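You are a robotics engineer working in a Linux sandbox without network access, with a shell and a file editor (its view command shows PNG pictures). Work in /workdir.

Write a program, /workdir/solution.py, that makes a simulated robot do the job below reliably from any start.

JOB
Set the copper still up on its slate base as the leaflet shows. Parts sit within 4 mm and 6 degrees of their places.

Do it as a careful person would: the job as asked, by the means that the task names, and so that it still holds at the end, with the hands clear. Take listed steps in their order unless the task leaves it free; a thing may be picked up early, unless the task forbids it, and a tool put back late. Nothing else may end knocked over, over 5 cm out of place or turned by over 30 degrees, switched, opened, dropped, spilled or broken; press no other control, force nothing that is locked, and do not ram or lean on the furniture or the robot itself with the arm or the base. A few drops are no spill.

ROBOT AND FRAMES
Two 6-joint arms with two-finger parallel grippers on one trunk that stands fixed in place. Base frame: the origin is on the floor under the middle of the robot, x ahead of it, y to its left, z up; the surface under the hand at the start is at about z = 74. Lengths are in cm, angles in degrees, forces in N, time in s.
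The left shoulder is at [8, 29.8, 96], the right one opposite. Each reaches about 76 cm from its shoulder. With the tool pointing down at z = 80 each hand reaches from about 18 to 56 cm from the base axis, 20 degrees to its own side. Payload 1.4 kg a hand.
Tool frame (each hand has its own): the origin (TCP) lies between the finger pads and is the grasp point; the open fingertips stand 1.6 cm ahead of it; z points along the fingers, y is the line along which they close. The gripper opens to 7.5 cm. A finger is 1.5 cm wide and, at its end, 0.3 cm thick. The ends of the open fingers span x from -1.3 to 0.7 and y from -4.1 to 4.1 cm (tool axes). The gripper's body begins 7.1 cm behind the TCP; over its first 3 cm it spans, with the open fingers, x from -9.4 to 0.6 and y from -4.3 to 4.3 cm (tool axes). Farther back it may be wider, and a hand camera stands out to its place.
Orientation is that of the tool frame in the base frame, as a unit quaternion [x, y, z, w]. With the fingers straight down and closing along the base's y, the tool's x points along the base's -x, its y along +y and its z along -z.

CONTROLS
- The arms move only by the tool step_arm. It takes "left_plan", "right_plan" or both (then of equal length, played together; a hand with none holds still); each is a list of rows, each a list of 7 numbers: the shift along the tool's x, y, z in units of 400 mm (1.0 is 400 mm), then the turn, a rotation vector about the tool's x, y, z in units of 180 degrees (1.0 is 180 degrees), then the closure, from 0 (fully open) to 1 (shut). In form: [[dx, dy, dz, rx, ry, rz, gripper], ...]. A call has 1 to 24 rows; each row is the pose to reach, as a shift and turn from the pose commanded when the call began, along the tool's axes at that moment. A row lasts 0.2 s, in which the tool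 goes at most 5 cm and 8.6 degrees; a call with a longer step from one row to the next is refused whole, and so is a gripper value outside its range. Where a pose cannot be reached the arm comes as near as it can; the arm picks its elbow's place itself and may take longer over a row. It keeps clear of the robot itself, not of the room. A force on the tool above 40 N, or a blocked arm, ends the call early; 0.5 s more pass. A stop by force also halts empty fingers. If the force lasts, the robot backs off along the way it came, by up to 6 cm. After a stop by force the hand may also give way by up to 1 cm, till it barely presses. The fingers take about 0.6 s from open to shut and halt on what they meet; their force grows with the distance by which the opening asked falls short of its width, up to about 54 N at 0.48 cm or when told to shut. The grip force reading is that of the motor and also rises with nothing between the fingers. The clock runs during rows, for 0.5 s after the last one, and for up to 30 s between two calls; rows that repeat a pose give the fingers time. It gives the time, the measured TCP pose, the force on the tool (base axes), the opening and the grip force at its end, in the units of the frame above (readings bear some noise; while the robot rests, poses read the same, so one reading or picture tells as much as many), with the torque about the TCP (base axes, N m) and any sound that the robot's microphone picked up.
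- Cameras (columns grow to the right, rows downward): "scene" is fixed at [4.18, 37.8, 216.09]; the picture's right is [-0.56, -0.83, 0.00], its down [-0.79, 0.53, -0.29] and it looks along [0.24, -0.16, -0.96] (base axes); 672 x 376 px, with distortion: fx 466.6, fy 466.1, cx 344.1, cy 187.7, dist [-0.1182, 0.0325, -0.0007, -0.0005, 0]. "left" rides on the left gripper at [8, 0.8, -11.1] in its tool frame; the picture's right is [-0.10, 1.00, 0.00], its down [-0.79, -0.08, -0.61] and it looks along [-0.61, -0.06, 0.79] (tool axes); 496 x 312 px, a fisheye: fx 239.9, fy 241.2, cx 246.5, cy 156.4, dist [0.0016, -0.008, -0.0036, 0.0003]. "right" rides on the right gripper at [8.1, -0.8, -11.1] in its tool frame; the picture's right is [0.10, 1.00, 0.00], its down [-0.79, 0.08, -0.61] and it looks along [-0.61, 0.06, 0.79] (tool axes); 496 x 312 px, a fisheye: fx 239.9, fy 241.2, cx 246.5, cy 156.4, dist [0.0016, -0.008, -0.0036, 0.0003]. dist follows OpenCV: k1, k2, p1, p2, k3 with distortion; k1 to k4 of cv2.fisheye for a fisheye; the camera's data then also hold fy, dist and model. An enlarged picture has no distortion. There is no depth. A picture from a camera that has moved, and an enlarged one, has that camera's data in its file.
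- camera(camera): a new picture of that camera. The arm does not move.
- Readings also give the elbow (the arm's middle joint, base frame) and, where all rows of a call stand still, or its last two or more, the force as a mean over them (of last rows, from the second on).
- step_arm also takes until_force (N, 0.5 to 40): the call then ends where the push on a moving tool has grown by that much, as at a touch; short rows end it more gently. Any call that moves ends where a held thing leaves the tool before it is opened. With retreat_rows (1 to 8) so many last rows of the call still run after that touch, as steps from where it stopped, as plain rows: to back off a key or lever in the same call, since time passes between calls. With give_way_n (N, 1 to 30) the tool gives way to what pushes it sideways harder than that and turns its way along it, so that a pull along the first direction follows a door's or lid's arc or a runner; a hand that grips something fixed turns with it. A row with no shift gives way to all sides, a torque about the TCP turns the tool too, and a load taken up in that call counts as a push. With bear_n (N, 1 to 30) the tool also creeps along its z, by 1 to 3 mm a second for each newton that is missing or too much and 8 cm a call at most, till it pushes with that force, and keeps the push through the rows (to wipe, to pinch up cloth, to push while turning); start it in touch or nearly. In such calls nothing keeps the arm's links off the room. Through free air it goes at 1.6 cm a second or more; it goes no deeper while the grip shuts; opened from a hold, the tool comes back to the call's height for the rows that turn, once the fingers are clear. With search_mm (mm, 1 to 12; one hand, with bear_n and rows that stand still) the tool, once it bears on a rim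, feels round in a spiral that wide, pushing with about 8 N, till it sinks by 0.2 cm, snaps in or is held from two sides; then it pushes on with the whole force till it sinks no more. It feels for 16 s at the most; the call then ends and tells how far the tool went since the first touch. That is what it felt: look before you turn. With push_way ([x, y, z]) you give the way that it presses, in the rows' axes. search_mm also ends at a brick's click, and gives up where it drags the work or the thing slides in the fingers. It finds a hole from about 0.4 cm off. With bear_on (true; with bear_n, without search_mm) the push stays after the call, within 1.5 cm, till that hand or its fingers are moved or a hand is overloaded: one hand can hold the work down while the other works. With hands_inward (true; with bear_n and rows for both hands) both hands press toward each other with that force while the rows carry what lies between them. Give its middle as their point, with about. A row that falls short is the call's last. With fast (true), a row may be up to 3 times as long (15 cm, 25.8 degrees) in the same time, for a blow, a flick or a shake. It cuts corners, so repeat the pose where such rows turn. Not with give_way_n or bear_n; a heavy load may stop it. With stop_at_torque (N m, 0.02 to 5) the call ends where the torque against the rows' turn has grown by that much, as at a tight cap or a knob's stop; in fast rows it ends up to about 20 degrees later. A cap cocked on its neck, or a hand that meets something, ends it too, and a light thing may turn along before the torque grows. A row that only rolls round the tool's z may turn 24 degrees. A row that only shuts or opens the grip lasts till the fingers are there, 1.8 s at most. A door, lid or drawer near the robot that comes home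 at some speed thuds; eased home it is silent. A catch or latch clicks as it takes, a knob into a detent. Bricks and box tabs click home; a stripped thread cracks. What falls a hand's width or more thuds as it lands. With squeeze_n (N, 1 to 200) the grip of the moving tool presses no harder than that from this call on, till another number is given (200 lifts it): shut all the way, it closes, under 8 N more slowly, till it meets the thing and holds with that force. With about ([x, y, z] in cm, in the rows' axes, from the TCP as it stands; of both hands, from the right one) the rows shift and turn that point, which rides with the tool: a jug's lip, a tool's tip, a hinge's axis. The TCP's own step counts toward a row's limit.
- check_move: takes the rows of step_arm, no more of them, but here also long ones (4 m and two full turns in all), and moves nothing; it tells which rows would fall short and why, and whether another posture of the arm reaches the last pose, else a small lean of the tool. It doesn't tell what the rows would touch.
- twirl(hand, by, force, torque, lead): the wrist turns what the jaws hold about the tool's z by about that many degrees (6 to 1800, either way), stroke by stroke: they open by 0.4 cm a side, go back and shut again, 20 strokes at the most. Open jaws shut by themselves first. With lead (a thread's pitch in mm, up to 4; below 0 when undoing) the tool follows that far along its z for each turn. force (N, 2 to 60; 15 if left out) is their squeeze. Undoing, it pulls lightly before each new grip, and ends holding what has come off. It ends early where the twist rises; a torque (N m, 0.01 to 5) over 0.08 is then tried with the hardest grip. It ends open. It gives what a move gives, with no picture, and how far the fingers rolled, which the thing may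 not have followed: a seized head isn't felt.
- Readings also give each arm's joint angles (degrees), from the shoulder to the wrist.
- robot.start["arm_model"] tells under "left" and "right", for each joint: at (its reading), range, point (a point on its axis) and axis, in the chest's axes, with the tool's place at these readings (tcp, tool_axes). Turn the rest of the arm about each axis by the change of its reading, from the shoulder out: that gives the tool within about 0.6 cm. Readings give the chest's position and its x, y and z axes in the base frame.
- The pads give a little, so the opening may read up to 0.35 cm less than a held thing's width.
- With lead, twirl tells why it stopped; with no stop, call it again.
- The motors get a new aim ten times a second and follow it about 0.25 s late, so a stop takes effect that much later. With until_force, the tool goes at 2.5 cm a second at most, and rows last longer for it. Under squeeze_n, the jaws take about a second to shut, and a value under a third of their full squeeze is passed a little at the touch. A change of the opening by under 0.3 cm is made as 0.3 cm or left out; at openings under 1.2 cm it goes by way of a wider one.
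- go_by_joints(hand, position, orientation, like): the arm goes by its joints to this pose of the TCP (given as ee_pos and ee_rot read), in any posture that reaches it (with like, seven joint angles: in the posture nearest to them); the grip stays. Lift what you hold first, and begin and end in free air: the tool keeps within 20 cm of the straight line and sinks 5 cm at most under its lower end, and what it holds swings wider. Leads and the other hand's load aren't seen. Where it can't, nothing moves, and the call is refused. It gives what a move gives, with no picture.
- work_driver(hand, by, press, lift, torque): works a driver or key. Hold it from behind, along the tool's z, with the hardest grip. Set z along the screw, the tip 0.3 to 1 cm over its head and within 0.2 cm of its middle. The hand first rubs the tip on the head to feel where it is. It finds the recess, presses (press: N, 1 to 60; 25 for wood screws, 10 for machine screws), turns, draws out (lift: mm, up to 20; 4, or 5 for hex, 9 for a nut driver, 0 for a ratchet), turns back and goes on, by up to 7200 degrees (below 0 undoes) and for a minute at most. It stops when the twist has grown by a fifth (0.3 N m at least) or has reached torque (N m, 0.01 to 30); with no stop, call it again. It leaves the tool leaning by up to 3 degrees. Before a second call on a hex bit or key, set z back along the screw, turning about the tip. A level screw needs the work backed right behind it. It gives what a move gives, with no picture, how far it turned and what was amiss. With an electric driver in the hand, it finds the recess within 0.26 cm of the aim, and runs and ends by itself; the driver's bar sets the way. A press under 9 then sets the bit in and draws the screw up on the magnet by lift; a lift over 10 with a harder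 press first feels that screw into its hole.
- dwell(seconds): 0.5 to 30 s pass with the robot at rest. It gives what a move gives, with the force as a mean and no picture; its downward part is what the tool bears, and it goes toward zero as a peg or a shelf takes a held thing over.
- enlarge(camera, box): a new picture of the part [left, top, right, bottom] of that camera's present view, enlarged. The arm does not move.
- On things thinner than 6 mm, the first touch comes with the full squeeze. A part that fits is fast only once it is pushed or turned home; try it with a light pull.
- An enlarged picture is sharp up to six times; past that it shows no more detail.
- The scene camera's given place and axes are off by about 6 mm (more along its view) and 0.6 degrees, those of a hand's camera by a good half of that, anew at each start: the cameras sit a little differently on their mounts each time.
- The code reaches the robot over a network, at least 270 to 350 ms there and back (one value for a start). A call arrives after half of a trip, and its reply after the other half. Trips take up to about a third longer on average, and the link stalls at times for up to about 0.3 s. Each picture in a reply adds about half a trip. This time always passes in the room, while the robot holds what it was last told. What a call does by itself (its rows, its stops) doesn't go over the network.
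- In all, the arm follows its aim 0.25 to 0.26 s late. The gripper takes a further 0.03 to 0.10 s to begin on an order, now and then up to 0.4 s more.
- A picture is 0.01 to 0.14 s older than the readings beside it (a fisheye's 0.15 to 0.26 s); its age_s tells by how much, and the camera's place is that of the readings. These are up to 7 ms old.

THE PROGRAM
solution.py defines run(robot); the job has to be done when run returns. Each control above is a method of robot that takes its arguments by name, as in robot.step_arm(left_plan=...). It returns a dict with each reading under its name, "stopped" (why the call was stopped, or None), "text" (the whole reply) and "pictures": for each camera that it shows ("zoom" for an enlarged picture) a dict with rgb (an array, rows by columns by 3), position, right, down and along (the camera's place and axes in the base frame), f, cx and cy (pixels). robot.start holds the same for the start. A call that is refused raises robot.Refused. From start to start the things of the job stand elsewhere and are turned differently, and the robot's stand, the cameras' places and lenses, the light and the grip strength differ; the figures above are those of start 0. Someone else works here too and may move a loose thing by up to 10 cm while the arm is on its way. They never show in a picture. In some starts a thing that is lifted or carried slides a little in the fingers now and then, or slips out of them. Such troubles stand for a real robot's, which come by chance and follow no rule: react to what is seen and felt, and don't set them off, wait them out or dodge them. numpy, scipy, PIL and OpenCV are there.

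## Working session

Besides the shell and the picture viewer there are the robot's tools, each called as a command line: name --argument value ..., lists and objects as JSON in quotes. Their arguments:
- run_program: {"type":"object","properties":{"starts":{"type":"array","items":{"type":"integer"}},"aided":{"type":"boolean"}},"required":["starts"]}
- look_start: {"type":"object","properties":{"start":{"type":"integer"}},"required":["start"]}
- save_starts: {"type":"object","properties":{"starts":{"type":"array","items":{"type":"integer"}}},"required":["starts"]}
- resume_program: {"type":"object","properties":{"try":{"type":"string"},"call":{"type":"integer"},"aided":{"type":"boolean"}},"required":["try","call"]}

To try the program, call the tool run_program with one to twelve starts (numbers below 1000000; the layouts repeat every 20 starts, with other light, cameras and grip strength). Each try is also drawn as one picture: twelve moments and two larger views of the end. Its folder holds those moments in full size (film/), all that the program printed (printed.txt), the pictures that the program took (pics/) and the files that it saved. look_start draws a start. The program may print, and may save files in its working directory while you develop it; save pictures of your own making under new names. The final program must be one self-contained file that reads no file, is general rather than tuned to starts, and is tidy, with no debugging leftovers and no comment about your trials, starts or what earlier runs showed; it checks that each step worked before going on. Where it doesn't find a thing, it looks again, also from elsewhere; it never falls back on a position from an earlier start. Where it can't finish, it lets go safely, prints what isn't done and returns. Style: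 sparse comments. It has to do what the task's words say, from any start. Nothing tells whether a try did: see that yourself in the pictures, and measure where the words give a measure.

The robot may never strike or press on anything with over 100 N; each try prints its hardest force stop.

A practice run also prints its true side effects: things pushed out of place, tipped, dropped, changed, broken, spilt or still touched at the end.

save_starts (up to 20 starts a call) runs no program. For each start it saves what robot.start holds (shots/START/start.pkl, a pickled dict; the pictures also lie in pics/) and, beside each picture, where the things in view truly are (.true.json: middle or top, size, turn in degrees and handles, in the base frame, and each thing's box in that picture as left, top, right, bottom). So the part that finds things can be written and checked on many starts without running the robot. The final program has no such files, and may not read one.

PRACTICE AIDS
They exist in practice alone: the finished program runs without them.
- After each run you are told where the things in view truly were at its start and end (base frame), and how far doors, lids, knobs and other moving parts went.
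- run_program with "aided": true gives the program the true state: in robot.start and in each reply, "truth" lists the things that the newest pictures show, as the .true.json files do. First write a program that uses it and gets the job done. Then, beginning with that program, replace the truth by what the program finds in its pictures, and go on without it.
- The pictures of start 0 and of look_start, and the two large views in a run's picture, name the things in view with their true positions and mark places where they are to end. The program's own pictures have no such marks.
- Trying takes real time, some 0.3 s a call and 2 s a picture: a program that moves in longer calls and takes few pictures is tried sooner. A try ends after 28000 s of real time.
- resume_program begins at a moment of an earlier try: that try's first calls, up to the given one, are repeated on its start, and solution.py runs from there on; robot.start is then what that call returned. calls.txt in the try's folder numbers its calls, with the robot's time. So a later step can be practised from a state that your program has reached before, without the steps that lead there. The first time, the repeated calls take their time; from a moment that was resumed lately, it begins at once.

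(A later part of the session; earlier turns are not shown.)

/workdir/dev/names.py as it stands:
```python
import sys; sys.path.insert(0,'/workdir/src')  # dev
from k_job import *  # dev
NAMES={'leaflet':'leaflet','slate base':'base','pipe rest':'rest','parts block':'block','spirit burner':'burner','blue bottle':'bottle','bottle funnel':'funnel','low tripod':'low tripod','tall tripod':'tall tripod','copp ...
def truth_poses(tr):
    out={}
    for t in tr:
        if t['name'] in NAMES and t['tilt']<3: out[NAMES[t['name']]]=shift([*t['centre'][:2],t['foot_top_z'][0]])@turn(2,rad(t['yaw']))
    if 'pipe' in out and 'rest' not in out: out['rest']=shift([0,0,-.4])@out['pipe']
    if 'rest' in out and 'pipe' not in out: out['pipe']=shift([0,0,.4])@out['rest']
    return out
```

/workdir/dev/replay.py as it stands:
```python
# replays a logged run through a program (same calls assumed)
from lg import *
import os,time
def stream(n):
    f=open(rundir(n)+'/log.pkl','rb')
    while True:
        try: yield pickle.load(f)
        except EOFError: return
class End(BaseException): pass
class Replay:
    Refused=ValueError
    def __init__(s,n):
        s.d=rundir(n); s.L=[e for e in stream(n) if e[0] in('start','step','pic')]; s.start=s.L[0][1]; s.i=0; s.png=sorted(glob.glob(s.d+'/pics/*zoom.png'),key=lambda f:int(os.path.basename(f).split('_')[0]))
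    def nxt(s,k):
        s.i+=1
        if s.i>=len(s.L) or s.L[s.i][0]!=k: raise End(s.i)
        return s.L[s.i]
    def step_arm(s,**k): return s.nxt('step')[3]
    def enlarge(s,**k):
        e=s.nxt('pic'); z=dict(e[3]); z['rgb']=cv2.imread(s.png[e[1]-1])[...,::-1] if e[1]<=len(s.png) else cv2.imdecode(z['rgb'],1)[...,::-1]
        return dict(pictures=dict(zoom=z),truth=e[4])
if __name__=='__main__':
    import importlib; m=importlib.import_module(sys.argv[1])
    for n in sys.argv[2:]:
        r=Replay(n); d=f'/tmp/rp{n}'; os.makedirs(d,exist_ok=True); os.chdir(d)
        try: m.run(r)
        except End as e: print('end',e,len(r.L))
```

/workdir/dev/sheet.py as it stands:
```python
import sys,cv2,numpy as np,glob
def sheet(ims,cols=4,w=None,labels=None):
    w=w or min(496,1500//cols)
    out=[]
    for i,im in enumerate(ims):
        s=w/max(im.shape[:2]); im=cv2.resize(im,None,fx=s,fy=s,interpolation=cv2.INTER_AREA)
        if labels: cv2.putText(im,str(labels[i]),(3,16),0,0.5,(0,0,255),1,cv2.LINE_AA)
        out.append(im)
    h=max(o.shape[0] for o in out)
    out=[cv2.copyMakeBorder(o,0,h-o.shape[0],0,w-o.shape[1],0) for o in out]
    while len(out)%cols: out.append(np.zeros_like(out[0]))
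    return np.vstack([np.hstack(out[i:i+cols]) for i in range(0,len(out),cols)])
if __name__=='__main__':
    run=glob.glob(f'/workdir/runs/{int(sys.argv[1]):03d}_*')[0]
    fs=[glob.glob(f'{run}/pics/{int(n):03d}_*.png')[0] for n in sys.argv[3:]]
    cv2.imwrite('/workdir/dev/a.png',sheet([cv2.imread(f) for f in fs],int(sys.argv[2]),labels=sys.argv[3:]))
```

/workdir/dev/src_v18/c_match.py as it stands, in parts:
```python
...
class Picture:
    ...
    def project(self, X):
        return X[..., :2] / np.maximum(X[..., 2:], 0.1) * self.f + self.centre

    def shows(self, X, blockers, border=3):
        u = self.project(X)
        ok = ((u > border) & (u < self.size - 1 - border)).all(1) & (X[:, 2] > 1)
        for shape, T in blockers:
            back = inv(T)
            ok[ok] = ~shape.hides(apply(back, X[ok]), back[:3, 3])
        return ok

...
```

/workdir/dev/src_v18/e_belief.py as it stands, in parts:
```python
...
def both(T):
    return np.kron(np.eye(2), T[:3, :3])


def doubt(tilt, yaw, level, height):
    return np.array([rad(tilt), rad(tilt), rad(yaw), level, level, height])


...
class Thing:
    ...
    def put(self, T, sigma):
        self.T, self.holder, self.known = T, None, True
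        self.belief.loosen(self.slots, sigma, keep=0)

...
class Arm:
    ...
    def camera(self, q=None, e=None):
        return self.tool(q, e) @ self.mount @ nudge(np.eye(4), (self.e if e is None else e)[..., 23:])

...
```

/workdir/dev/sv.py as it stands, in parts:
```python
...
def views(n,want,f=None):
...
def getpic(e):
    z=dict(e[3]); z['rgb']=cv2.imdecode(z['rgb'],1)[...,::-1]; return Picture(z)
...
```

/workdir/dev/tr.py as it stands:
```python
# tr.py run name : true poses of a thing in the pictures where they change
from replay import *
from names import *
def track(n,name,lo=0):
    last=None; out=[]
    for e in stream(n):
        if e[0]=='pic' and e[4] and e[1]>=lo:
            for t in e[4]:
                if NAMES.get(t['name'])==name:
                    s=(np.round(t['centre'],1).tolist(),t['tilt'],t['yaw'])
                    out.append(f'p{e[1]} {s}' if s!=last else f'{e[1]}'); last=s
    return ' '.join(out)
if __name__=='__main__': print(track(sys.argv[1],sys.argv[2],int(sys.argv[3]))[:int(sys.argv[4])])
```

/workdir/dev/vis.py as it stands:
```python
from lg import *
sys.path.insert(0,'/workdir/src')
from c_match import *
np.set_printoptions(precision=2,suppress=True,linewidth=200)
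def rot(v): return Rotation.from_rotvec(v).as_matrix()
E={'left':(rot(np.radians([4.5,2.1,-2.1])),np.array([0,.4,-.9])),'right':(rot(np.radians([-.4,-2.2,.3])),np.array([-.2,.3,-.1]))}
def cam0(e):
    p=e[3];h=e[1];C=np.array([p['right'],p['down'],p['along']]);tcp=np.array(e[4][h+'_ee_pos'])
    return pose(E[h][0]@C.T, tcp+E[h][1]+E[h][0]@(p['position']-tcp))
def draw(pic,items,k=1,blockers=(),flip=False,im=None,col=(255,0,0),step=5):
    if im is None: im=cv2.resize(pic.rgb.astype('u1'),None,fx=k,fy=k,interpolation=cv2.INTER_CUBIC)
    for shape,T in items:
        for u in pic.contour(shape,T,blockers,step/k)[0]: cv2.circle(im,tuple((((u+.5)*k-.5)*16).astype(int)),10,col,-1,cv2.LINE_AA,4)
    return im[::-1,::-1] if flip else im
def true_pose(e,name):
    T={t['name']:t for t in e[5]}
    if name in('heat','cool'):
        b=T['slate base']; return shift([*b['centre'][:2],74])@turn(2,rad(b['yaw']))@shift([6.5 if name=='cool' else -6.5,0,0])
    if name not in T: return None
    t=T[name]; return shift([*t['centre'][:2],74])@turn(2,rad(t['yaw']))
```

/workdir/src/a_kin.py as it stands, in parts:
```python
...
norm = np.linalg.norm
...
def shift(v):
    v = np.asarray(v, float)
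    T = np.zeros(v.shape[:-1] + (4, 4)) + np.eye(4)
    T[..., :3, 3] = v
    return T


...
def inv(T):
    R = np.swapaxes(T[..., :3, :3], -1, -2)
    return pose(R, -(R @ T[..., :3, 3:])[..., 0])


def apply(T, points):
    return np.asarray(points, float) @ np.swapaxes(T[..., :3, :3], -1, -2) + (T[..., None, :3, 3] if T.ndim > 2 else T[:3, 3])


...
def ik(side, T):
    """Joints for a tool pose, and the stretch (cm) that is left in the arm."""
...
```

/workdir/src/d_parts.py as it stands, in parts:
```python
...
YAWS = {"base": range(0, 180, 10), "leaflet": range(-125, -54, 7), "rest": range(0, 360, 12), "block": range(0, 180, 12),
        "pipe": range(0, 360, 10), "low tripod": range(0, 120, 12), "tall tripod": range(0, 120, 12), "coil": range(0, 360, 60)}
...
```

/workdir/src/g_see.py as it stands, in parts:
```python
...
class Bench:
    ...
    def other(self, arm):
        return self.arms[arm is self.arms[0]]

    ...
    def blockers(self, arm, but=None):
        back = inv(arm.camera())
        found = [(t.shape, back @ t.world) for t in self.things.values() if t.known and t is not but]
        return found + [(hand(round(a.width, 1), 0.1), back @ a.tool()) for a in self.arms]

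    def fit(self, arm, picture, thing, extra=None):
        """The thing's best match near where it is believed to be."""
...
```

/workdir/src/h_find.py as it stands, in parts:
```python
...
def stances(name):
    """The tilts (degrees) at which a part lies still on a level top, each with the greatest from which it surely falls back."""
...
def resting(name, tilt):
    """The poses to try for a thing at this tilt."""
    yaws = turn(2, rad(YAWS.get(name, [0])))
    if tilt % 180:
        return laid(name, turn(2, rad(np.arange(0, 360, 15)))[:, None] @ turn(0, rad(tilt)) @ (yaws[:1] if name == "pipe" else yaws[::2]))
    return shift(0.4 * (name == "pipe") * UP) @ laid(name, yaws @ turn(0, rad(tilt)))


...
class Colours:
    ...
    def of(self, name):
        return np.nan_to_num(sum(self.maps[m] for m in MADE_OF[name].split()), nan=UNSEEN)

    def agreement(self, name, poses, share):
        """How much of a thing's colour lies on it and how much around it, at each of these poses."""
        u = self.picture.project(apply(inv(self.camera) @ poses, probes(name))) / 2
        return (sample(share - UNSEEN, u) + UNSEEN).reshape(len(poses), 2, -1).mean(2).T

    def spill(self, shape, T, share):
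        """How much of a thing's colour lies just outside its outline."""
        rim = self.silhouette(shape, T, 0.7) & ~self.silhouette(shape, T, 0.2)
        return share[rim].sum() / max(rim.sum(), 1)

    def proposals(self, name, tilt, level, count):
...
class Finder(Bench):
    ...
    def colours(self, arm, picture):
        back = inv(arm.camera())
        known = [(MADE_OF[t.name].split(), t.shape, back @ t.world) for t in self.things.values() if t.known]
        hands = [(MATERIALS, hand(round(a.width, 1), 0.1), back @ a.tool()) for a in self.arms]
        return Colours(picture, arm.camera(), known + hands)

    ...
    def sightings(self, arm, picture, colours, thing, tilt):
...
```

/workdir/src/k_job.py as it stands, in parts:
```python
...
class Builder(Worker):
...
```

View /workdir/dev/a.png

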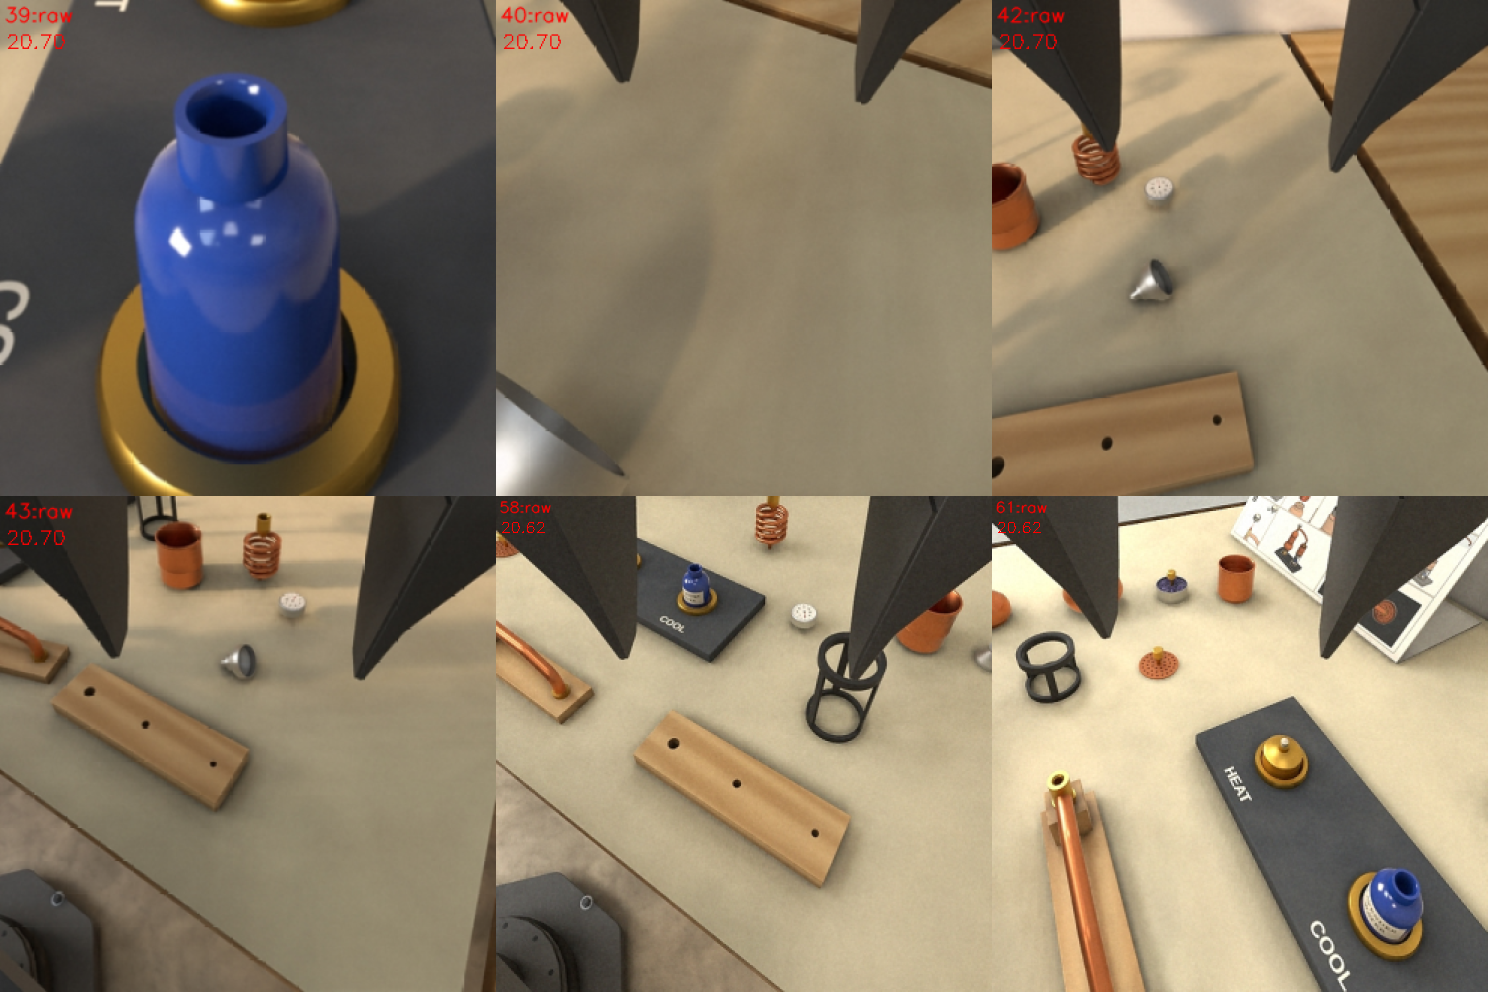

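```bash
cd /workdir/dev; cat > at.py <<'E'
# rebuilds the belief at logged pictures
from sv import *
from tr import track
class R0: pass
def moments(n,want):
    P,S=views(n,want); r=R0(); r.start=next(stream(n))[1]
    for k in sorted(P):
        if k not in S: continue
        s=S[k]; b=Builder(r); arm=b.arms[s['arm']=='right']; arm.q,arm.e,arm.width=s['q'],s['e'],s['width']
        o=b.other(arm); o.q=ik(o.side,s['tools'][o.name][0])[0]; b.belief.P*=0.015
        for m,T in s['things'].items(): b.things[m].put(T,doubt(.2,.5,.08,.05))
        b.footing=[apply(t.world,t.shape.corners) for t in b.things.values() if t.known]
        tru={NAMES.get(t['name']):t for t in P[k][4] or []}
        yield k,b,arm,getpic(P[k]),tru
if __name__=='__main__':
    n,name=sys.argv[1:3]
    for k,b,arm,pic,tru in moments(n,range(int(sys.argv[3]),int(sys.argv[4]))):
        th=b.things[name]; th.known=False
        if name not in tru: continue
        c=np.array(tru[name]['centre']); X=apply(inv(arm.camera()),c[None])
        if not pic.shows(X,b.blockers(arm),20)[0]: continue
        col=b.colours(arm,pic); share=col.of(name); out=[]
        for tilt in {0,*stances(name)}:
            pr=col.proposals(name,tilt,b.level,12); near=sum(norm(apply(T,th.shape.middle)-c)<3 for T in pr)
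            ss=[s for s in b.sightings(arm,pic,col,th,tilt) if norm(s.middle-c)<3.5]
            if ss:
                s=max(ss,key=lambda s:s.merit); T=arm.camera()@s.match.T
                out.append(f't{tilt}[{near}]: m{s.merit:.2f} s{s.match.score:.2f} on{col.agreement(name,T[None],share)[0,0]:.2f} sp{col.spill(th.shape,s.match.T,share):.2f} sh{s.shown:.1f}')
            else: out.append(f't{tilt}[{near}]')
        print(k,f'd{norm(X):.0f}',' '.join(out))
E
python3 at.py 20.70 funnel 42 102; python3 at.py 20.62 funnel 58 120;  grep -A1 "  p4[4-7] " ../runs/020_start70/log.txt | cut -c1-100 | head
```

```text
42 d42 t0[3] t180[3] t60[12]: m0.52 s0.41 on0.35 sp0.02 sh1.0
43 d49 t0[0] t180[0] t60[0]
45 d26 t0[0] t180[1] t60[4]
46 d49 t0[0] t180[0] t60[0]
50 d44 t0[0] t180[0] t60[0]
60 d59 t0[0] t180[0] t60[0]
61 d44 t0[0] t180[0] t60[0]
70 d58 t0[0] t180[0] t60[0]
73 d59 t0[0] t180[0] t60[0]
78 d46 t0[0] t180[0] t60[0]
81 d43 t0[0] t180[0] t60[0]
91 d42 t0[1] t180[1] t60[12]: m0.47 s0.41 on0.22 sp0.03 sh1.0
93 d45 t0[0] t180[0] t60[0]
94 d60 t0[0] t180[0] t60[0]
100 d57 t0[0] t180[0] t60[0]
59 d44 t0[1] t180[1]: m0.58 s0.48 on0.25 sp0.00 sh1.0 t60[8]: m0.54 s0.45 on0.26 sp0.01 sh1.0
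60 d27 t0[1] t180[1]: m0.53 s0.44 on0.22 sp0.00 sh1.0 t60[12]
62 d66 t0[0] t180[0] t60[0]
76 d62 t0[0] t180[0] t60[0]
77 d40 t0[1] t180[1]: m0.57 s0.48 on0.24 sp0.00 sh1.0 t60[12]: m0.53 s0.43 on0.27 sp0.01 sh1.0
78 d26 t0[1] t180[1]: m0.54 s0.45 on0.23 sp0.01 sh1.0 t60[12]
90 d56 t0[0] t180[0] t60[0]
92 d42 t0[1] t180[1]: m0.57 s0.48 on0.24 sp0.01 sh1.0 t60[12]: m0.57 s0.47 on0.27 sp0.01 sh1.0
93 d26 t0[1] t180[1] t60[12]
94 d62 t0[0] t180[0] t60[0]
97 d60 t0[0] t180[0] t60[0]
109 d43 t0[1] t180[1]: m0.56 s0.47 on0.23 sp0.00 sh1.0 t60[12]: m0.56 s0.46 on0.27 sp0.01 sh1.0
110 d27 t0[1] t180[1]: m0.48 s0.41 on0.20 sp0.01 sh1.0 t60[12]
   p44 c111 thermo:53 coil:68
     sighted funnel 60 0.82 0.53 0.47 0 45.10 -27.05 74.77
   p44 c111
   p45 c113 block:92 thermo:68 coil:77
   p45 c113
   p46 c115 rest:72 pipe:80 block:78 bucket:65 tall t:68 thermo:50 base:81
   p46 c115
   p47 c117 block:68
   p47 c117
   p48 c119 rest:75 pipe:77 bottle:63 pot:68 burner:70 block:72 tall t:63 dome:74 base:79
```

```bash
cd /workdir/dev; cat > cl.py <<'E'
# cl.py cols W run:pic:thing ... : close-up of a thing's true place, best fitting stance drawn in
from at import *
from sheet import sheet
def best(b,arm,pic,th,t):
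    c=np.array(t['centre']); tilt=t['tilt']; th.known=False; bl=b.blockers(arm); back=inv(arm.camera()); out=[]
    for T in resting(th.name,tilt):
        T=shift(c-apply(T,th.shape.middle))@T; R=both(back)
        out.append(pic.fit(th.shape,back@T,R@np.diag(doubt(5,10 if tilt%180 or th.name in YAWS else .1,1,.4)**2)@R.T,bl,2))
    return max(out,key=lambda m:m.score)
if __name__=='__main__':
    ims=[]; W=int(sys.argv[2])
    for a in sys.argv[3:]:
        n,k,name=a.split(':')
        for k,b,arm,pic,tru in moments(n,[int(k)]):
            th=b.things[name]; m=best(b,arm,pic,th,tru[name]); u=pic.project(apply(m.T,th.shape.corners)); c=(u.min(0)+u.max(0))/2; z=W/2/((u.max(0)-u.min(0)).max()*.65)
            for d in (0,1):
                im=cv2.resize(pic.rgb.astype('u1'),None,fx=z,fy=z,interpolation=cv2.INTER_CUBIC)
                if d: draw(pic,[(th.shape,m.T)],z,[],im=im,col=(0,255,0),step=3)
                im=cv2.getRectSubPix(im,(W,W),tuple(c*z))[::-1,::-1,::-1].copy(); cv2.putText(im,f'{a} {m.score:.2f}',(4,14),0,.45,(0,0,255),1); ims.append(im)
    cv2.imwrite('a.png',sheet(ims,int(sys.argv[1])))
E
rm -f a.png; python3 cl.py 4 300 20.70:45:funnel 20.62:60:funnel 20.62:78:funnel 20.70:42:funnel
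```

```text
(no output)
```

View /workdir/dev/a.png

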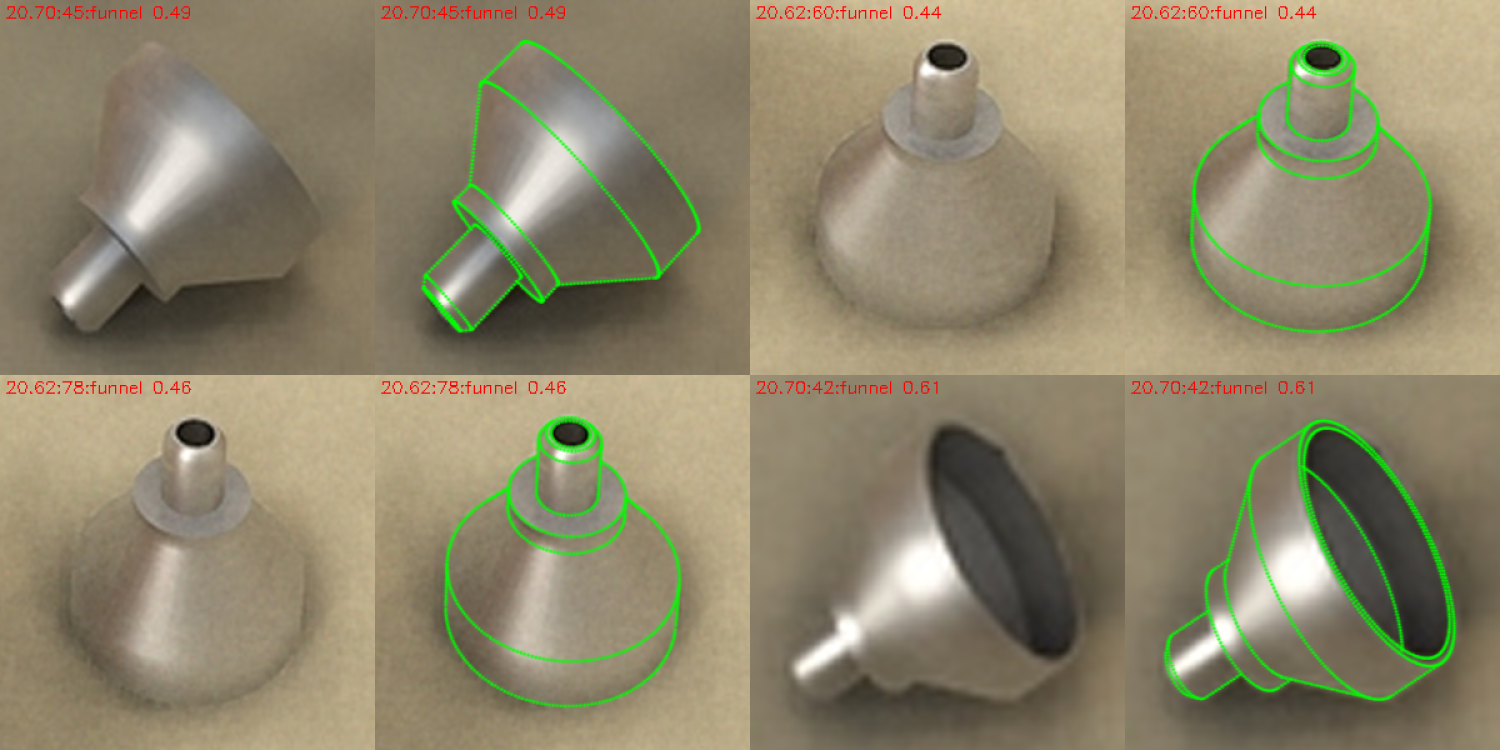

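```bash
cd /workdir; ls; wc -l src/*; ls dev; cat dev/build.sh
```

```text
dev
pics
runs
shots
solution.py
src
start0
   123 src/a_kin.py
   164 src/b_solids.py
   142 src/c_match.py
   189 src/d_parts.py
   248 src/e_belief.py
    97 src/f_room.py
   176 src/g_see.py
   269 src/h_find.py
   222 src/i_plan.py
   239 src/j_move.py
   216 src/k_job.py
  2085 total
a.png
an1.py
an2.py
an3.py
at.py
b.png
b1.pkl
b1.py
b2.py
b3.py
build.sh
c.png
c1.py
cl.py
col.py
cov.py
dry.sh
e1.py
e10.py
e2.py
e3.py
e4.py
e5.py
e6.py
e7.py
e8.py
e9.py
f1.pkl
f1.py
f2.py
f3.py
fake.py
fd1.py
fd2.py
fd3.py
fing.py
fk7.py
fk8.py
fl2.py
flips.py
geo.py
h1.py
h2.py
k1.py
k2.py
k3.pkl
k3.py
kin.py
km.py
leaf.png
leaf.py
lf.py
lg.py
mv.py
names.py
ops.py
ov.py
ov0.png
ov1.png
ov2.png
ov3.png
p1.py
p2.py
pl.py
pl2.py
pl3.py
plot.py
r13.py
reach.py
rec.py
rect.py
refilter.py
refine.py
replay.py
scale.py
shapes0.py
sheet.py
slide.py
src_v14
src_v16
src_v17
src_v18
sub.py
sum.sh
sv.py
t.py
tr.py
vis.py
why.py
x0.py
#!/bin/bash
# build.sh last_module_letter extra files...   (no extra files: final build, all dev lines dropped)
cd /workdir/src; last=$1; shift
if [ $# -gt 0 ]; then pat='^(from|import) .*  # dev$'; else pat='  # dev$'; fi
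(for f in [a-$last]_*.py; do grep -Ev "$pat" $f; done; for f in "$@"; do echo; echo; grep -Ev "$pat" /workdir/dev/$f; done) > /workdir/solution.py
python3 -c "import ast;ast.parse(open('/workdir/solution.py').read())" && wc -l /workdir/solution.py
```

```bash
cd /workdir; cat src/a_kin.py src/b_solids.py src/c_match.py
```

```text
"""Sets up the copper still: finds the parts by their outlines and seats each under camera guidance."""
from contextlib import suppress
from functools import cached_property, lru_cache
from itertools import product

import cv2
import numpy as np
from scipy.spatial import ConvexHull
from scipy.spatial.transform import Rotation

cv2.setNumThreads(1)
rad = np.radians
norm = np.linalg.norm
UP = np.array([0.0, 0.0, 1.0])
TABLE = 74.0
HOOK = []  # dev
def note(*a): [h(*a) for h in HOOK]  # dev


# ---------------------------------------------------------------- poses (4 x 4, cm)

def unit(v):
    v = np.asarray(v, float)
    return v / np.maximum(norm(v, axis=-1, keepdims=True), 1e-12)


def shift(v):
    v = np.asarray(v, float)
    T = np.zeros(v.shape[:-1] + (4, 4)) + np.eye(4)
    T[..., :3, 3] = v
    return T


def turn(axis, angle):
    T = shift(np.zeros(np.shape(angle) + (3,)))
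    j, k = (axis + 1) % 3, (axis + 2) % 3
    T[..., j, j] = T[..., k, k] = np.cos(angle)
    T[..., k, j] = np.sin(angle)
    T[..., j, k] = -np.sin(angle)
    return T


def pose(R, p):
    T = shift(p)
    T[..., :3, :3] = R
    return T


def inv(T):
    R = np.swapaxes(T[..., :3, :3], -1, -2)
    return pose(R, -(R @ T[..., :3, 3:])[..., 0])


def apply(T, points):
    return np.asarray(points, float) @ np.swapaxes(T[..., :3, :3], -1, -2) + (T[..., None, :3, 3] if T.ndim > 2 else T[:3, 3])


def nudge(T, twist):
    """T turned about its own origin by twist[:3] and shifted by twist[3:], both in the outer axes."""
    twist = np.asarray(twist, float)
    return pose(Rotation.from_rotvec(twist[..., :3]).as_matrix() @ T[..., :3, :3], T[..., :3, 3] + twist[..., 3:])


def gap(A, B):
    """The twist that nudges A onto B."""
    R = B[..., :3, :3] @ np.swapaxes(A[..., :3, :3], -1, -2)
    return np.concatenate([Rotation.from_matrix(R).as_rotvec(), B[..., :3, 3] - A[..., :3, 3]], -1)


def spin_of(T):
    """The turn about z that is nearest to T's."""
    return turn(2, np.arctan2(T[1, 0], T[0, 0]))


def angle(a, b):
    return np.degrees(np.arccos(np.clip((unit(a) * unit(b)).sum(-1), -1, 1)))


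# ---------------------------------------------------------------- arm kinematics

SIDE = {"left": 1.0, "right": -1.0}
UPPER, FORE, FORE_UP, LINK = 26.4, np.hypot(24.5, 6.0), np.arctan2(6.0, 24.5), 7.4
WRIST = np.array([-4.4, 0.0, -16.63])
FLIP = np.diag([-1.0, 1.0, -1.0, 1.0])
Q_LO = rad([-140, -88, 14, -88, -88, -118])
Q_HI = rad([140, 118, 175, 88, 88, 118])


def aim(heading, tilt):
    """The tool leaning by tilt from straight down toward heading, its fingers closing level."""
    return turn(2, heading) @ turn(1, -np.asarray(tilt, float)) @ FLIP


def links(side, q):
    """Shoulder, elbow and the two wrist joints, and the pitch of the link between these."""
    a, q2, q4, q5 = np.moveaxis(q, -1, 0)[:4]
    fore = q2 + q4 - np.pi / 2
    pitch = fore + q5 - np.pi / 2
    r = np.cumsum([2 + 0 * a, UPPER * np.sin(q2), FORE * np.cos(FORE_UP - fore), -LINK * np.sin(pitch)], 0)
    z = np.cumsum([96 + 0 * a, UPPER * np.cos(q2), FORE * np.sin(FORE_UP - fore), -LINK * np.cos(pitch)], 0)
    return np.stack([6 + r * np.cos(a), 30 * side + r * np.sin(a), z], -1), pitch


def fk(side, q):
    points, pitch = links(side, q)
    R = turn(2, q[..., 0]) @ turn(1, pitch) @ turn(0, q[..., 4]) @ turn(2, q[..., 5]) @ FLIP
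    return shift(points[3]) @ R @ shift(-WRIST)


def ik(side, T):
    """Joints for a tool pose, and the stretch (cm) that is left in the arm."""
    w = T[..., :3, 3] + T[..., :3, :3] @ WRIST - [6, 30 * side, 96]
    a = np.arctan2(w[..., 1], w[..., 0])
    M = turn(2, -a) @ T @ FLIP
    pitch = np.arctan2(M[..., 0, 2], M[..., 2, 2])
    r = np.hypot(w[..., 0], w[..., 1]) - 2 + LINK * np.sin(pitch)
    z = w[..., 2] + LINK * np.cos(pitch)
    d = np.hypot(r, z)
    bend = np.arccos(np.clip((d * d - UPPER ** 2 - FORE ** 2) / (2 * UPPER * FORE), -1, 1))
    q2 = np.arctan2(r, z) - np.arctan2(FORE * np.sin(bend), UPPER + FORE * np.cos(bend))
    q4 = bend + FORE_UP
    return np.stack([a, q2, q4, pitch - q2 - q4 + np.pi, -np.arcsin(np.clip(M[..., 1, 2], -1, 1)),
                     np.arctan2(M[..., 1, 0], M[..., 1, 1])], -1), UPPER + FORE - d
from a_kin import *  # dev


# ---------------------------------------------------------------- solids
# outline() lists points on the edges seen from an eye, each as place, tangent and outward direction.
# hits() tells which of the rays from P to P + D pass through the solid. skin() lists points on it.

def spread(lengths, step):
    """Even samples along several stretches: the index of each sample's stretch, and its fraction of it."""
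    n = (np.asarray(lengths) / step + 0.6).astype(int)
    k = np.repeat(np.arange(len(n)), n)
    return k, (np.arange(len(k)) - (np.cumsum(n) - n)[k] + 0.5) / n[k]


class Lathe:
    """Turned about z; the closed profile of radii and heights runs anticlockwise."""

    def __init__(self, *profile, at=(0, 0, 0)):
        self.at = np.array(at, float)
        self.p = np.reshape(profile, (-1, 2)).astype(float)
        self.d = np.roll(self.p, -1, 0) - self.p
        self.n = unit(self.d[:, ::-1] * [1, -1])
        self.n[np.abs(self.n[:, 0]) < 1e-4, 0] = 1e-4
        self.c = (self.n * self.p).sum(1)
        a = np.arange(16)[:, None] * np.pi / 8
        r, z = self.p.T
        self.corners = np.stack([r * np.cos(a), r * np.sin(a), z + 0 * a], -1).reshape(-1, 3) + self.at

    def outline(self, eye, step):
        eye = eye - self.at
        rho = max(np.hypot(*eye[:2]), 1e-6)
        k, t = spread(2 * np.pi * self.p[:, 0], step)
        a, p, m, n = 2 * np.pi * t, self.p[k], self.n[k - 1], self.n[k]
        sight = np.column_stack([rho * np.cos(a), eye[2] + 0 * a]) - p
        front = 1 * ((m * sight).sum(1) > 0) + ((n * sight).sum(1) > 0)
        keep = np.where(front == 1, m[:, 0] * n[:, 1] > m[:, 1] * n[:, 0], (front == 2) & ((m * n).sum(1) < 0.8))
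        circles = np.column_stack([a, p, 0 * p, unit(m + n), 1 + 0 * a])[keep]
        cos = (self.c - self.n[:, 1] * eye[2]) / (self.n[:, 0] * rho)
        k, t = spread(norm(self.d, axis=1) * (np.abs(cos) < 1) * (self.n[:, 0] > 0), step)
        sides = np.column_stack([np.arccos(cos[k].clip(-1, 1)), self.p[k] + t[:, None] * self.d[k], unit(self.d[k]), self.n[k], 0 * t])
        a, r, z, tr, tz, nr, nz, level = np.vstack([circles, sides, sides * ([-1] + 7 * [1])]).T
        a = a + np.arctan2(eye[1], eye[0])
        c, s = np.cos(a), np.sin(a)
        return np.column_stack([np.column_stack([r * c, r * s, z]) + self.at,
                                tr * c - level * s, tr * s + level * c, tz, nr * c, nr * s, nz])

    def hits(self, P, D):
        P = P - self.at
        nr, nz = self.n[:, :1], self.n[:, 1:]
        e, g = self.c[:, None] - nz * P[:, 2], nz * D[:, 2]
        pp, pd, dd = (P[:, :2] ** 2).sum(1), (P[:, :2] * D[:, :2]).sum(1), (D[:, :2] ** 2).sum(1)
        A, B, C = nr ** 2 * dd - g * g + 1e-14, nr ** 2 * pd + e * g, nr ** 2 * pp - e * e
        disc = B * B - A * C
        t = (-B + np.sqrt(np.maximum(disc, 0)) * np.array([1, -1])[:, None, None]) / A
        r = np.sqrt(np.maximum(pp + t * (2 * pd + t * dd), 0)) - self.p[:, :1]
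        z = P[:, 2] + t * D[:, 2] - self.p[:, 1:]
        s = r * self.d[:, :1] + z * self.d[:, 1:]
        ok = (disc > 0) & (t > 0) & (t < 1) & (s >= 0) & (s <= (self.d ** 2).sum(1)[:, None])
        return (ok & (np.abs(r * nr + z * nz) < 0.01)).any((0, 1))

    def skin(self, step):
        k, t = spread(norm(self.d, axis=1), step)
        p = np.vstack([self.p, self.p[k] + t[:, None] * self.d[k]])
        k, t = spread(2 * np.pi * p[:, 0], step)
        return np.column_stack([p[k, 0] * np.cos(2 * np.pi * t), p[k, 0] * np.sin(2 * np.pi * t), p[k, 1]]) + self.at


class Hull:
    """The convex solid around some corners."""

    def __init__(self, corners):
        self.corners = np.array(corners, float)
        hull = ConvexHull(self.corners)
        normals = hull.equations[:, :3]
        self.planes = np.unique(hull.equations.round(6), axis=0)
        self.a, self.b, self.m, self.n = np.swapaxes(
            [(*self.corners[np.delete(hull.simplices[i], k)], normals[i], normals[j])
             for i, near in enumerate(hull.neighbors) for k, j in enumerate(near)
             if i < j and normals[i] @ normals[j] < 0.999], 0, 1)

    def outline(self, eye, step):
        front = 1 * ((self.m * (eye - self.a)).sum(1) > 0) + ((self.n * (eye - self.a)).sum(1) > 0)
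        keep = (front == 1) | ((front == 2) & ((self.m * self.n).sum(1) < 0.5))
        d = self.b - self.a
        k, t = spread(norm(d, axis=1) * keep, step)
        return np.hstack([self.a[k] + t[:, None] * d[k], unit(d)[k], unit(self.m + self.n)[k]])

    def hits(self, P, D):
        rate = D @ self.planes[:, :3].T + 1e-12
        t = -(P @ self.planes[:, :3].T + self.planes[:, 3]) / rate
        return np.where(rate < 0, t, 0).max(1).clip(0) < np.where(rate > 0, t, 1).min(1).clip(None, 1)

    def skin(self, step):
        k, t = spread(norm(self.b - self.a, axis=1), step)
        return np.vstack([self.corners, self.a[k] + t[:, None] * (self.b - self.a)[k]])

    def distance(self, P):
        return (self.planes[:, :3].astype(np.float32) @ P.T + self.planes[:, 3:].astype(np.float32)).max(0)


class Tube:
    """A round tube along a polyline."""

    def __init__(self, points, radius):
        p = np.array(points, float).reshape(-1, 3)
        self.a, self.d, self.r = p[:-1], np.diff(p, axis=0), radius
        self.s = np.r_[0, np.cumsum(norm(self.d, axis=1))]
        self.corners = (p[:, None] + radius * np.vstack([np.eye(3), -np.eye(3)])).reshape(-1, 3)

    def outline(self, eye, step):
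        s = spread(self.s[-1:], step)[1] * self.s[-1]
        k = np.searchsorted(self.s, s) - 1
        T = unit(self.d[k])
        P = self.a[k] + T * (s - self.s[k])[:, None]
        out = unit(np.cross(T, eye - P))
        return np.vstack([np.hstack([P + self.r * o, T, o]) for o in (out, -out)])

    def hits(self, P, D):
        dd, aa, ad = (D * D).sum(1)[:, None], (self.d ** 2).sum(1), D @ self.d.T
        wd = (P * D).sum(1)[:, None] - D @ self.a.T
        wa = P @ self.d.T - (self.a * self.d).sum(1)
        ww = (P * P).sum(1)[:, None] - 2 * P @ self.a.T + (self.a ** 2).sum(1)
        s = ((wa * dd - wd * ad) / (aa * dd - ad * ad + 1e-9)).clip(0, 1)
        t = ((s * ad - wd) / dd).clip(0, 1)
        return (ww + t * t * dd + s * s * aa + 2 * (t * wd - s * wa - s * t * ad) < self.r ** 2).any(1)

    def skin(self, step):
        return np.vstack([self.outline(np.array(eye), step)[:, :3] for eye in ([0, 0, 99], [0, 99, 0], [0, 99, 99], [0, -99, 99])])


def box(x, y, z, yaw=0.0):
    return Hull(apply(turn(2, rad(yaw)), [[a, b, c] for a in x for b in y for c in z]))


def thinned(points, step):
    return points[np.unique((points / step).round(), axis=0, return_index=True)[1]]


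class Shape:
    """Some solids that move as one."""

    def __init__(self, *solids):
        self.solids = solids
        self.corners = np.vstack([s.corners for s in solids])
        self.low, self.high = self.corners.min(0), self.corners.max(0)
        self.middle = (self.low + self.high) / 2
        self.radius = norm(self.corners - self.middle, axis=1).max()

    @cached_property
    def skin(self):
        return thinned(np.vstack([s.skin(0.4) for s in self.solids]), 0.4)

    def hides(self, points, eye):
        points = points + 0.1 * unit(eye - points)
        D = eye - points
        t = (((self.middle - points) * D).sum(1) / (D * D).sum(1)).clip(0, 1)
        hidden = norm(points + t[:, None] * D - self.middle, axis=1) < self.radius
        if hidden.any():
            hidden[hidden] = np.any([s.hits(points[hidden], D[hidden]) for s in self.solids], 0)
        return hidden

    def outline(self, eye, step):
        rows = np.vstack([s.outline(eye, step) for s in self.solids])
        return rows[~self.hides(rows[:, :3] + 0.03 * rows[:, 6:], eye)]
from b_solids import *  # dev


# ---------------------------------------------------------------- matching shapes to pictures
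# Poses here are in the camera's axes; blockers are (shape, pose) pairs that may stand in front.

OPPONENT = np.array([[0.33, 0.6, 0.3], [0.33, -0.6, 0.3], [0.33, 0.0, -0.6]], np.float32)


def sample(image, at):
    at = np.asarray(at, np.float32)
    return cv2.remap(image, at.reshape(len(at), -1, 2), None, cv2.INTER_LINEAR).reshape(at.shape[:-1] + image.shape[2:])


def doubled(n):
    return np.column_stack([n[:, 0] ** 2 - n[:, 1] ** 2, 2 * n[:, 0] * n[:, 1]])


class Match:
    """A fitted pose, with how much of the outline the picture bears out and the normal equations there."""

    def __init__(self, T, score=0.0, count=0, H=None, b=None):
        self.T, self.score, self.count, self.H, self.b = T, score, count, H, b


class Picture:
    def __init__(self, shot):
        self.rgb = shot["rgb"].astype(np.float32)
        self.f, self.centre = shot["f"], np.array([shot["cx"], shot["cy"]])
        self.size = np.array(self.rgb.shape[1::-1])
        self.levels = {}

    def edges(self, level):
        """The squared gradient with its angle doubled, and the value that counts as a faint edge."""
        if level not in self.levels:
            tone = self.rgb @ OPPONENT
            for _ in range(level):
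                tone = cv2.pyrDown(tone)
            tone = cv2.GaussianBlur(tone, (0, 0), 0.6 if level else 0.9)
            gx, gy = (cv2.Scharr(tone, cv2.CV_32F, *d, scale=1 / 32) for d in ((1, 0), (0, 1)))
            field = np.dstack([(gx * gx - gy * gy).sum(2), 2 * (gx * gy).sum(2)])
            self.levels[level] = field, np.clip(8 * np.median(norm(field[::3, ::3], axis=2)), 2 + 2 * level, 12)
        return self.levels[level]

    def project(self, X):
        return X[..., :2] / np.maximum(X[..., 2:], 0.1) * self.f + self.centre

    def shows(self, X, blockers, border=3):
        u = self.project(X)
        ok = ((u > border) & (u < self.size - 1 - border)).all(1) & (X[:, 2] > 1)
        for shape, T in blockers:
            back = inv(T)
            ok[ok] = ~shape.hides(apply(back, X[ok]), back[:3, 3])
        return ok

    def scale(self, shape, T):
        return self.f / max(apply(T, shape.middle)[2], 5)

    def contour(self, shape, T, blockers, step):
        """The visible outline: pixels, their normals, and how a twist moves them along these."""
        rows = shape.outline(inv(T)[:3, 3], step / self.scale(shape, T))
        X, t = apply(T, rows[:, :3]), rows[:, 3:6] @ T[:3, :3].T
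        ok = self.shows(X + 0.03 * rows[:, 6:] @ T[:3, :3].T, blockers)
        X, t = X[ok], t[ok]
        n = unit(t[:, :2] * X[:, 2:] - X[:, :2] * t[:, 2:])[:, ::-1] * [1, -1]
        g = np.column_stack([n, -(n * X[:, :2]).sum(1) / X[:, 2]]) * self.f / X[:, 2:]
        return self.project(X), n, np.hstack([np.cross(X - T[:3, 3], g), g])

    def crossings(self, u, n, reach, level):
        """Offsets and strengths of the clearest edges along each normal."""
        field, faint = self.edges(level)
        s = np.arange(-int(reach / 2 ** level) - 2, int(reach / 2 ** level) + 3)
        at = u[:, None] / 2 ** level + s[:, None] * n[:, None]
        along = 1.5 * n[:, None, ::-1] * [1, -1]
        m = sum(sample(field, at + k * along) for k in (-1, 0, 1)) / 3
        m = np.sqrt(np.maximum((m * doubled(n)[:, None]).sum(2), 0))
        a, b, c = m[:, :-2], m[:, 1:-1], m[:, 2:]
        strength = ((b >= a) & (b > c)) * b * b / (b * b + faint)
        offset = (s[1:-1] + np.clip(0.5 * (a - c) / (a - 2 * b + c - 1e-6), -1, 1)) * 2 ** level
        best = np.argsort(-strength, 1)[:, :6]
        return np.take_along_axis(offset, best, 1), np.take_along_axis(strength, best, 1)

    def slide(self, u, n, spread_px, level, count):
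        """The shifts at which an outline lies best on the picture's edges."""
        field, faint = self.edges(level)
        u, reach = u / 2 ** level, int(min(3 * spread_px, self.size[0]) / 2 ** level) + 2
        low = np.floor(u.min(0)).astype(int)
        w, h = np.ceil(u.max(0)).astype(int) - low + 1
        template = np.zeros((h, w, 2), np.float32)
        np.add.at(template, tuple((np.round(u).astype(int) - low).T[::-1]), doubled(n) / len(u))
        crop = cv2.warpAffine(field, np.column_stack([np.eye(2), reach - low]), (int(w + 2 * reach), int(h + 2 * reach)))
        crop = cv2.GaussianBlur(crop / (norm(crop, axis=2, keepdims=True) + 3 * faint).astype(np.float32), (0, 0), 0.8)
        d = np.mgrid[-reach:reach + 1, -reach:reach + 1][::-1].transpose(1, 2, 0) * 2 ** level
        score = cv2.matchTemplate(crop, template, cv2.TM_CCORR) - 0.008 * ((d / spread_px) ** 2).sum(2)
        peaks = (score >= cv2.dilate(score, np.ones((5, 5)))) & (score >= score.max() - 0.25 * abs(score.max()))
        return d[peaks][np.argsort(-score[peaks])[:count]]

    def polish(self, shape, T, guess, stiffness, blockers, step, widths, level, starts):
        """Draws the outline onto the edges within ever narrower widths, from several starting twists."""
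        u, n, J = self.contour(shape, T, blockers, step)
        if len(u) < 12:
            return Match(T)
        offset, strength = self.crossings(u, n, 2.5 * widths[0] + np.abs(J @ starts.T).max(), level)
        off, x = gap(guess, T), starts.copy()
        worth = min(1, 40 / len(u))
        for width in widths:
            r = offset - (x @ J.T)[..., None]
            k = strength * np.exp(-0.5 * (r / width) ** 2)
            total = k.sum(2)
            w = total / (total + 0.15) * worth / width ** 2
            H = np.einsum("hn,ni,nj->hij", w, J, J, optimize=True)
            b = (w * (k * offset).sum(2) / (total + 1e-9)) @ J
            x = np.linalg.solve(H + stiffness, (b - stiffness @ off)[..., None])[..., 0]
        r = offset - (x @ J.T)[..., None]
        score = (strength * np.exp(-0.5 * (r / (1.3 * width)) ** 2)).max(2).mean(1)
        best = np.argmax(score - 0.004 * (((x + off) @ stiffness) * (x + off)).sum(1))
        return Match(nudge(T, x[best]), score[best], len(u) * step, H[best], b[best] - H[best] @ x[best])

    def fit(self, shape, guess, cov, blockers=(), tries=2):
        scale = self.scale(shape, guess)
        size = scale * shape.radius
        step = np.clip(min(size, 250) / 22, 2.5, 8)
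        u, n, J = self.contour(shape, guess, blockers, step)
        if len(u) < 12:
            return Match(guess)
        stiffness = np.linalg.inv(cov + 1e-8 * np.eye(6))
        doubt = np.sqrt(np.percentile(((J @ cov) * J).sum(1), 90))
        level = int(np.clip(np.log2(max(min(size / 22, doubt), 1)), 0, 3))
        middle = apply(guess, shape.middle)
        shifts = self.slide(u, n, doubt, level, tries) if doubt > 2 else [(0, 0)]
        ray = np.r_[0, 0, 0, unit(middle)]
        depths = np.linspace(-1, 1, 5)[:, None] * ray * min(1.5 * np.sqrt(ray @ cov @ ray), 0.1 * norm(middle))
        fine = np.hypot(0.6, 0.012 * scale)
        coarse = max(np.clip(doubt, 0, size / 25), 1.3 * fine)
        found = []
        for du, dv in shifts:
            m = Match(nudge(guess, [0, 0, 0, du / scale, dv / scale, 0]))
            for widths, lev, starts in ((np.geomspace(coarse, max(coarse / 2.5, fine), 7), max(level - 1, 0), depths),
                                        (np.geomspace(max(coarse / 2.5, 1.5 * fine), fine, 6), 0, np.zeros((1, 6)))):
                m = self.polish(shape, m.T, guess, stiffness, blockers, step, widths, lev, starts)
            found.append(m)
        return max(found, key=lambda m: m.score - 0.004 * gap(guess, m.T) @ stiffness @ gap(guess, m.T))
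```

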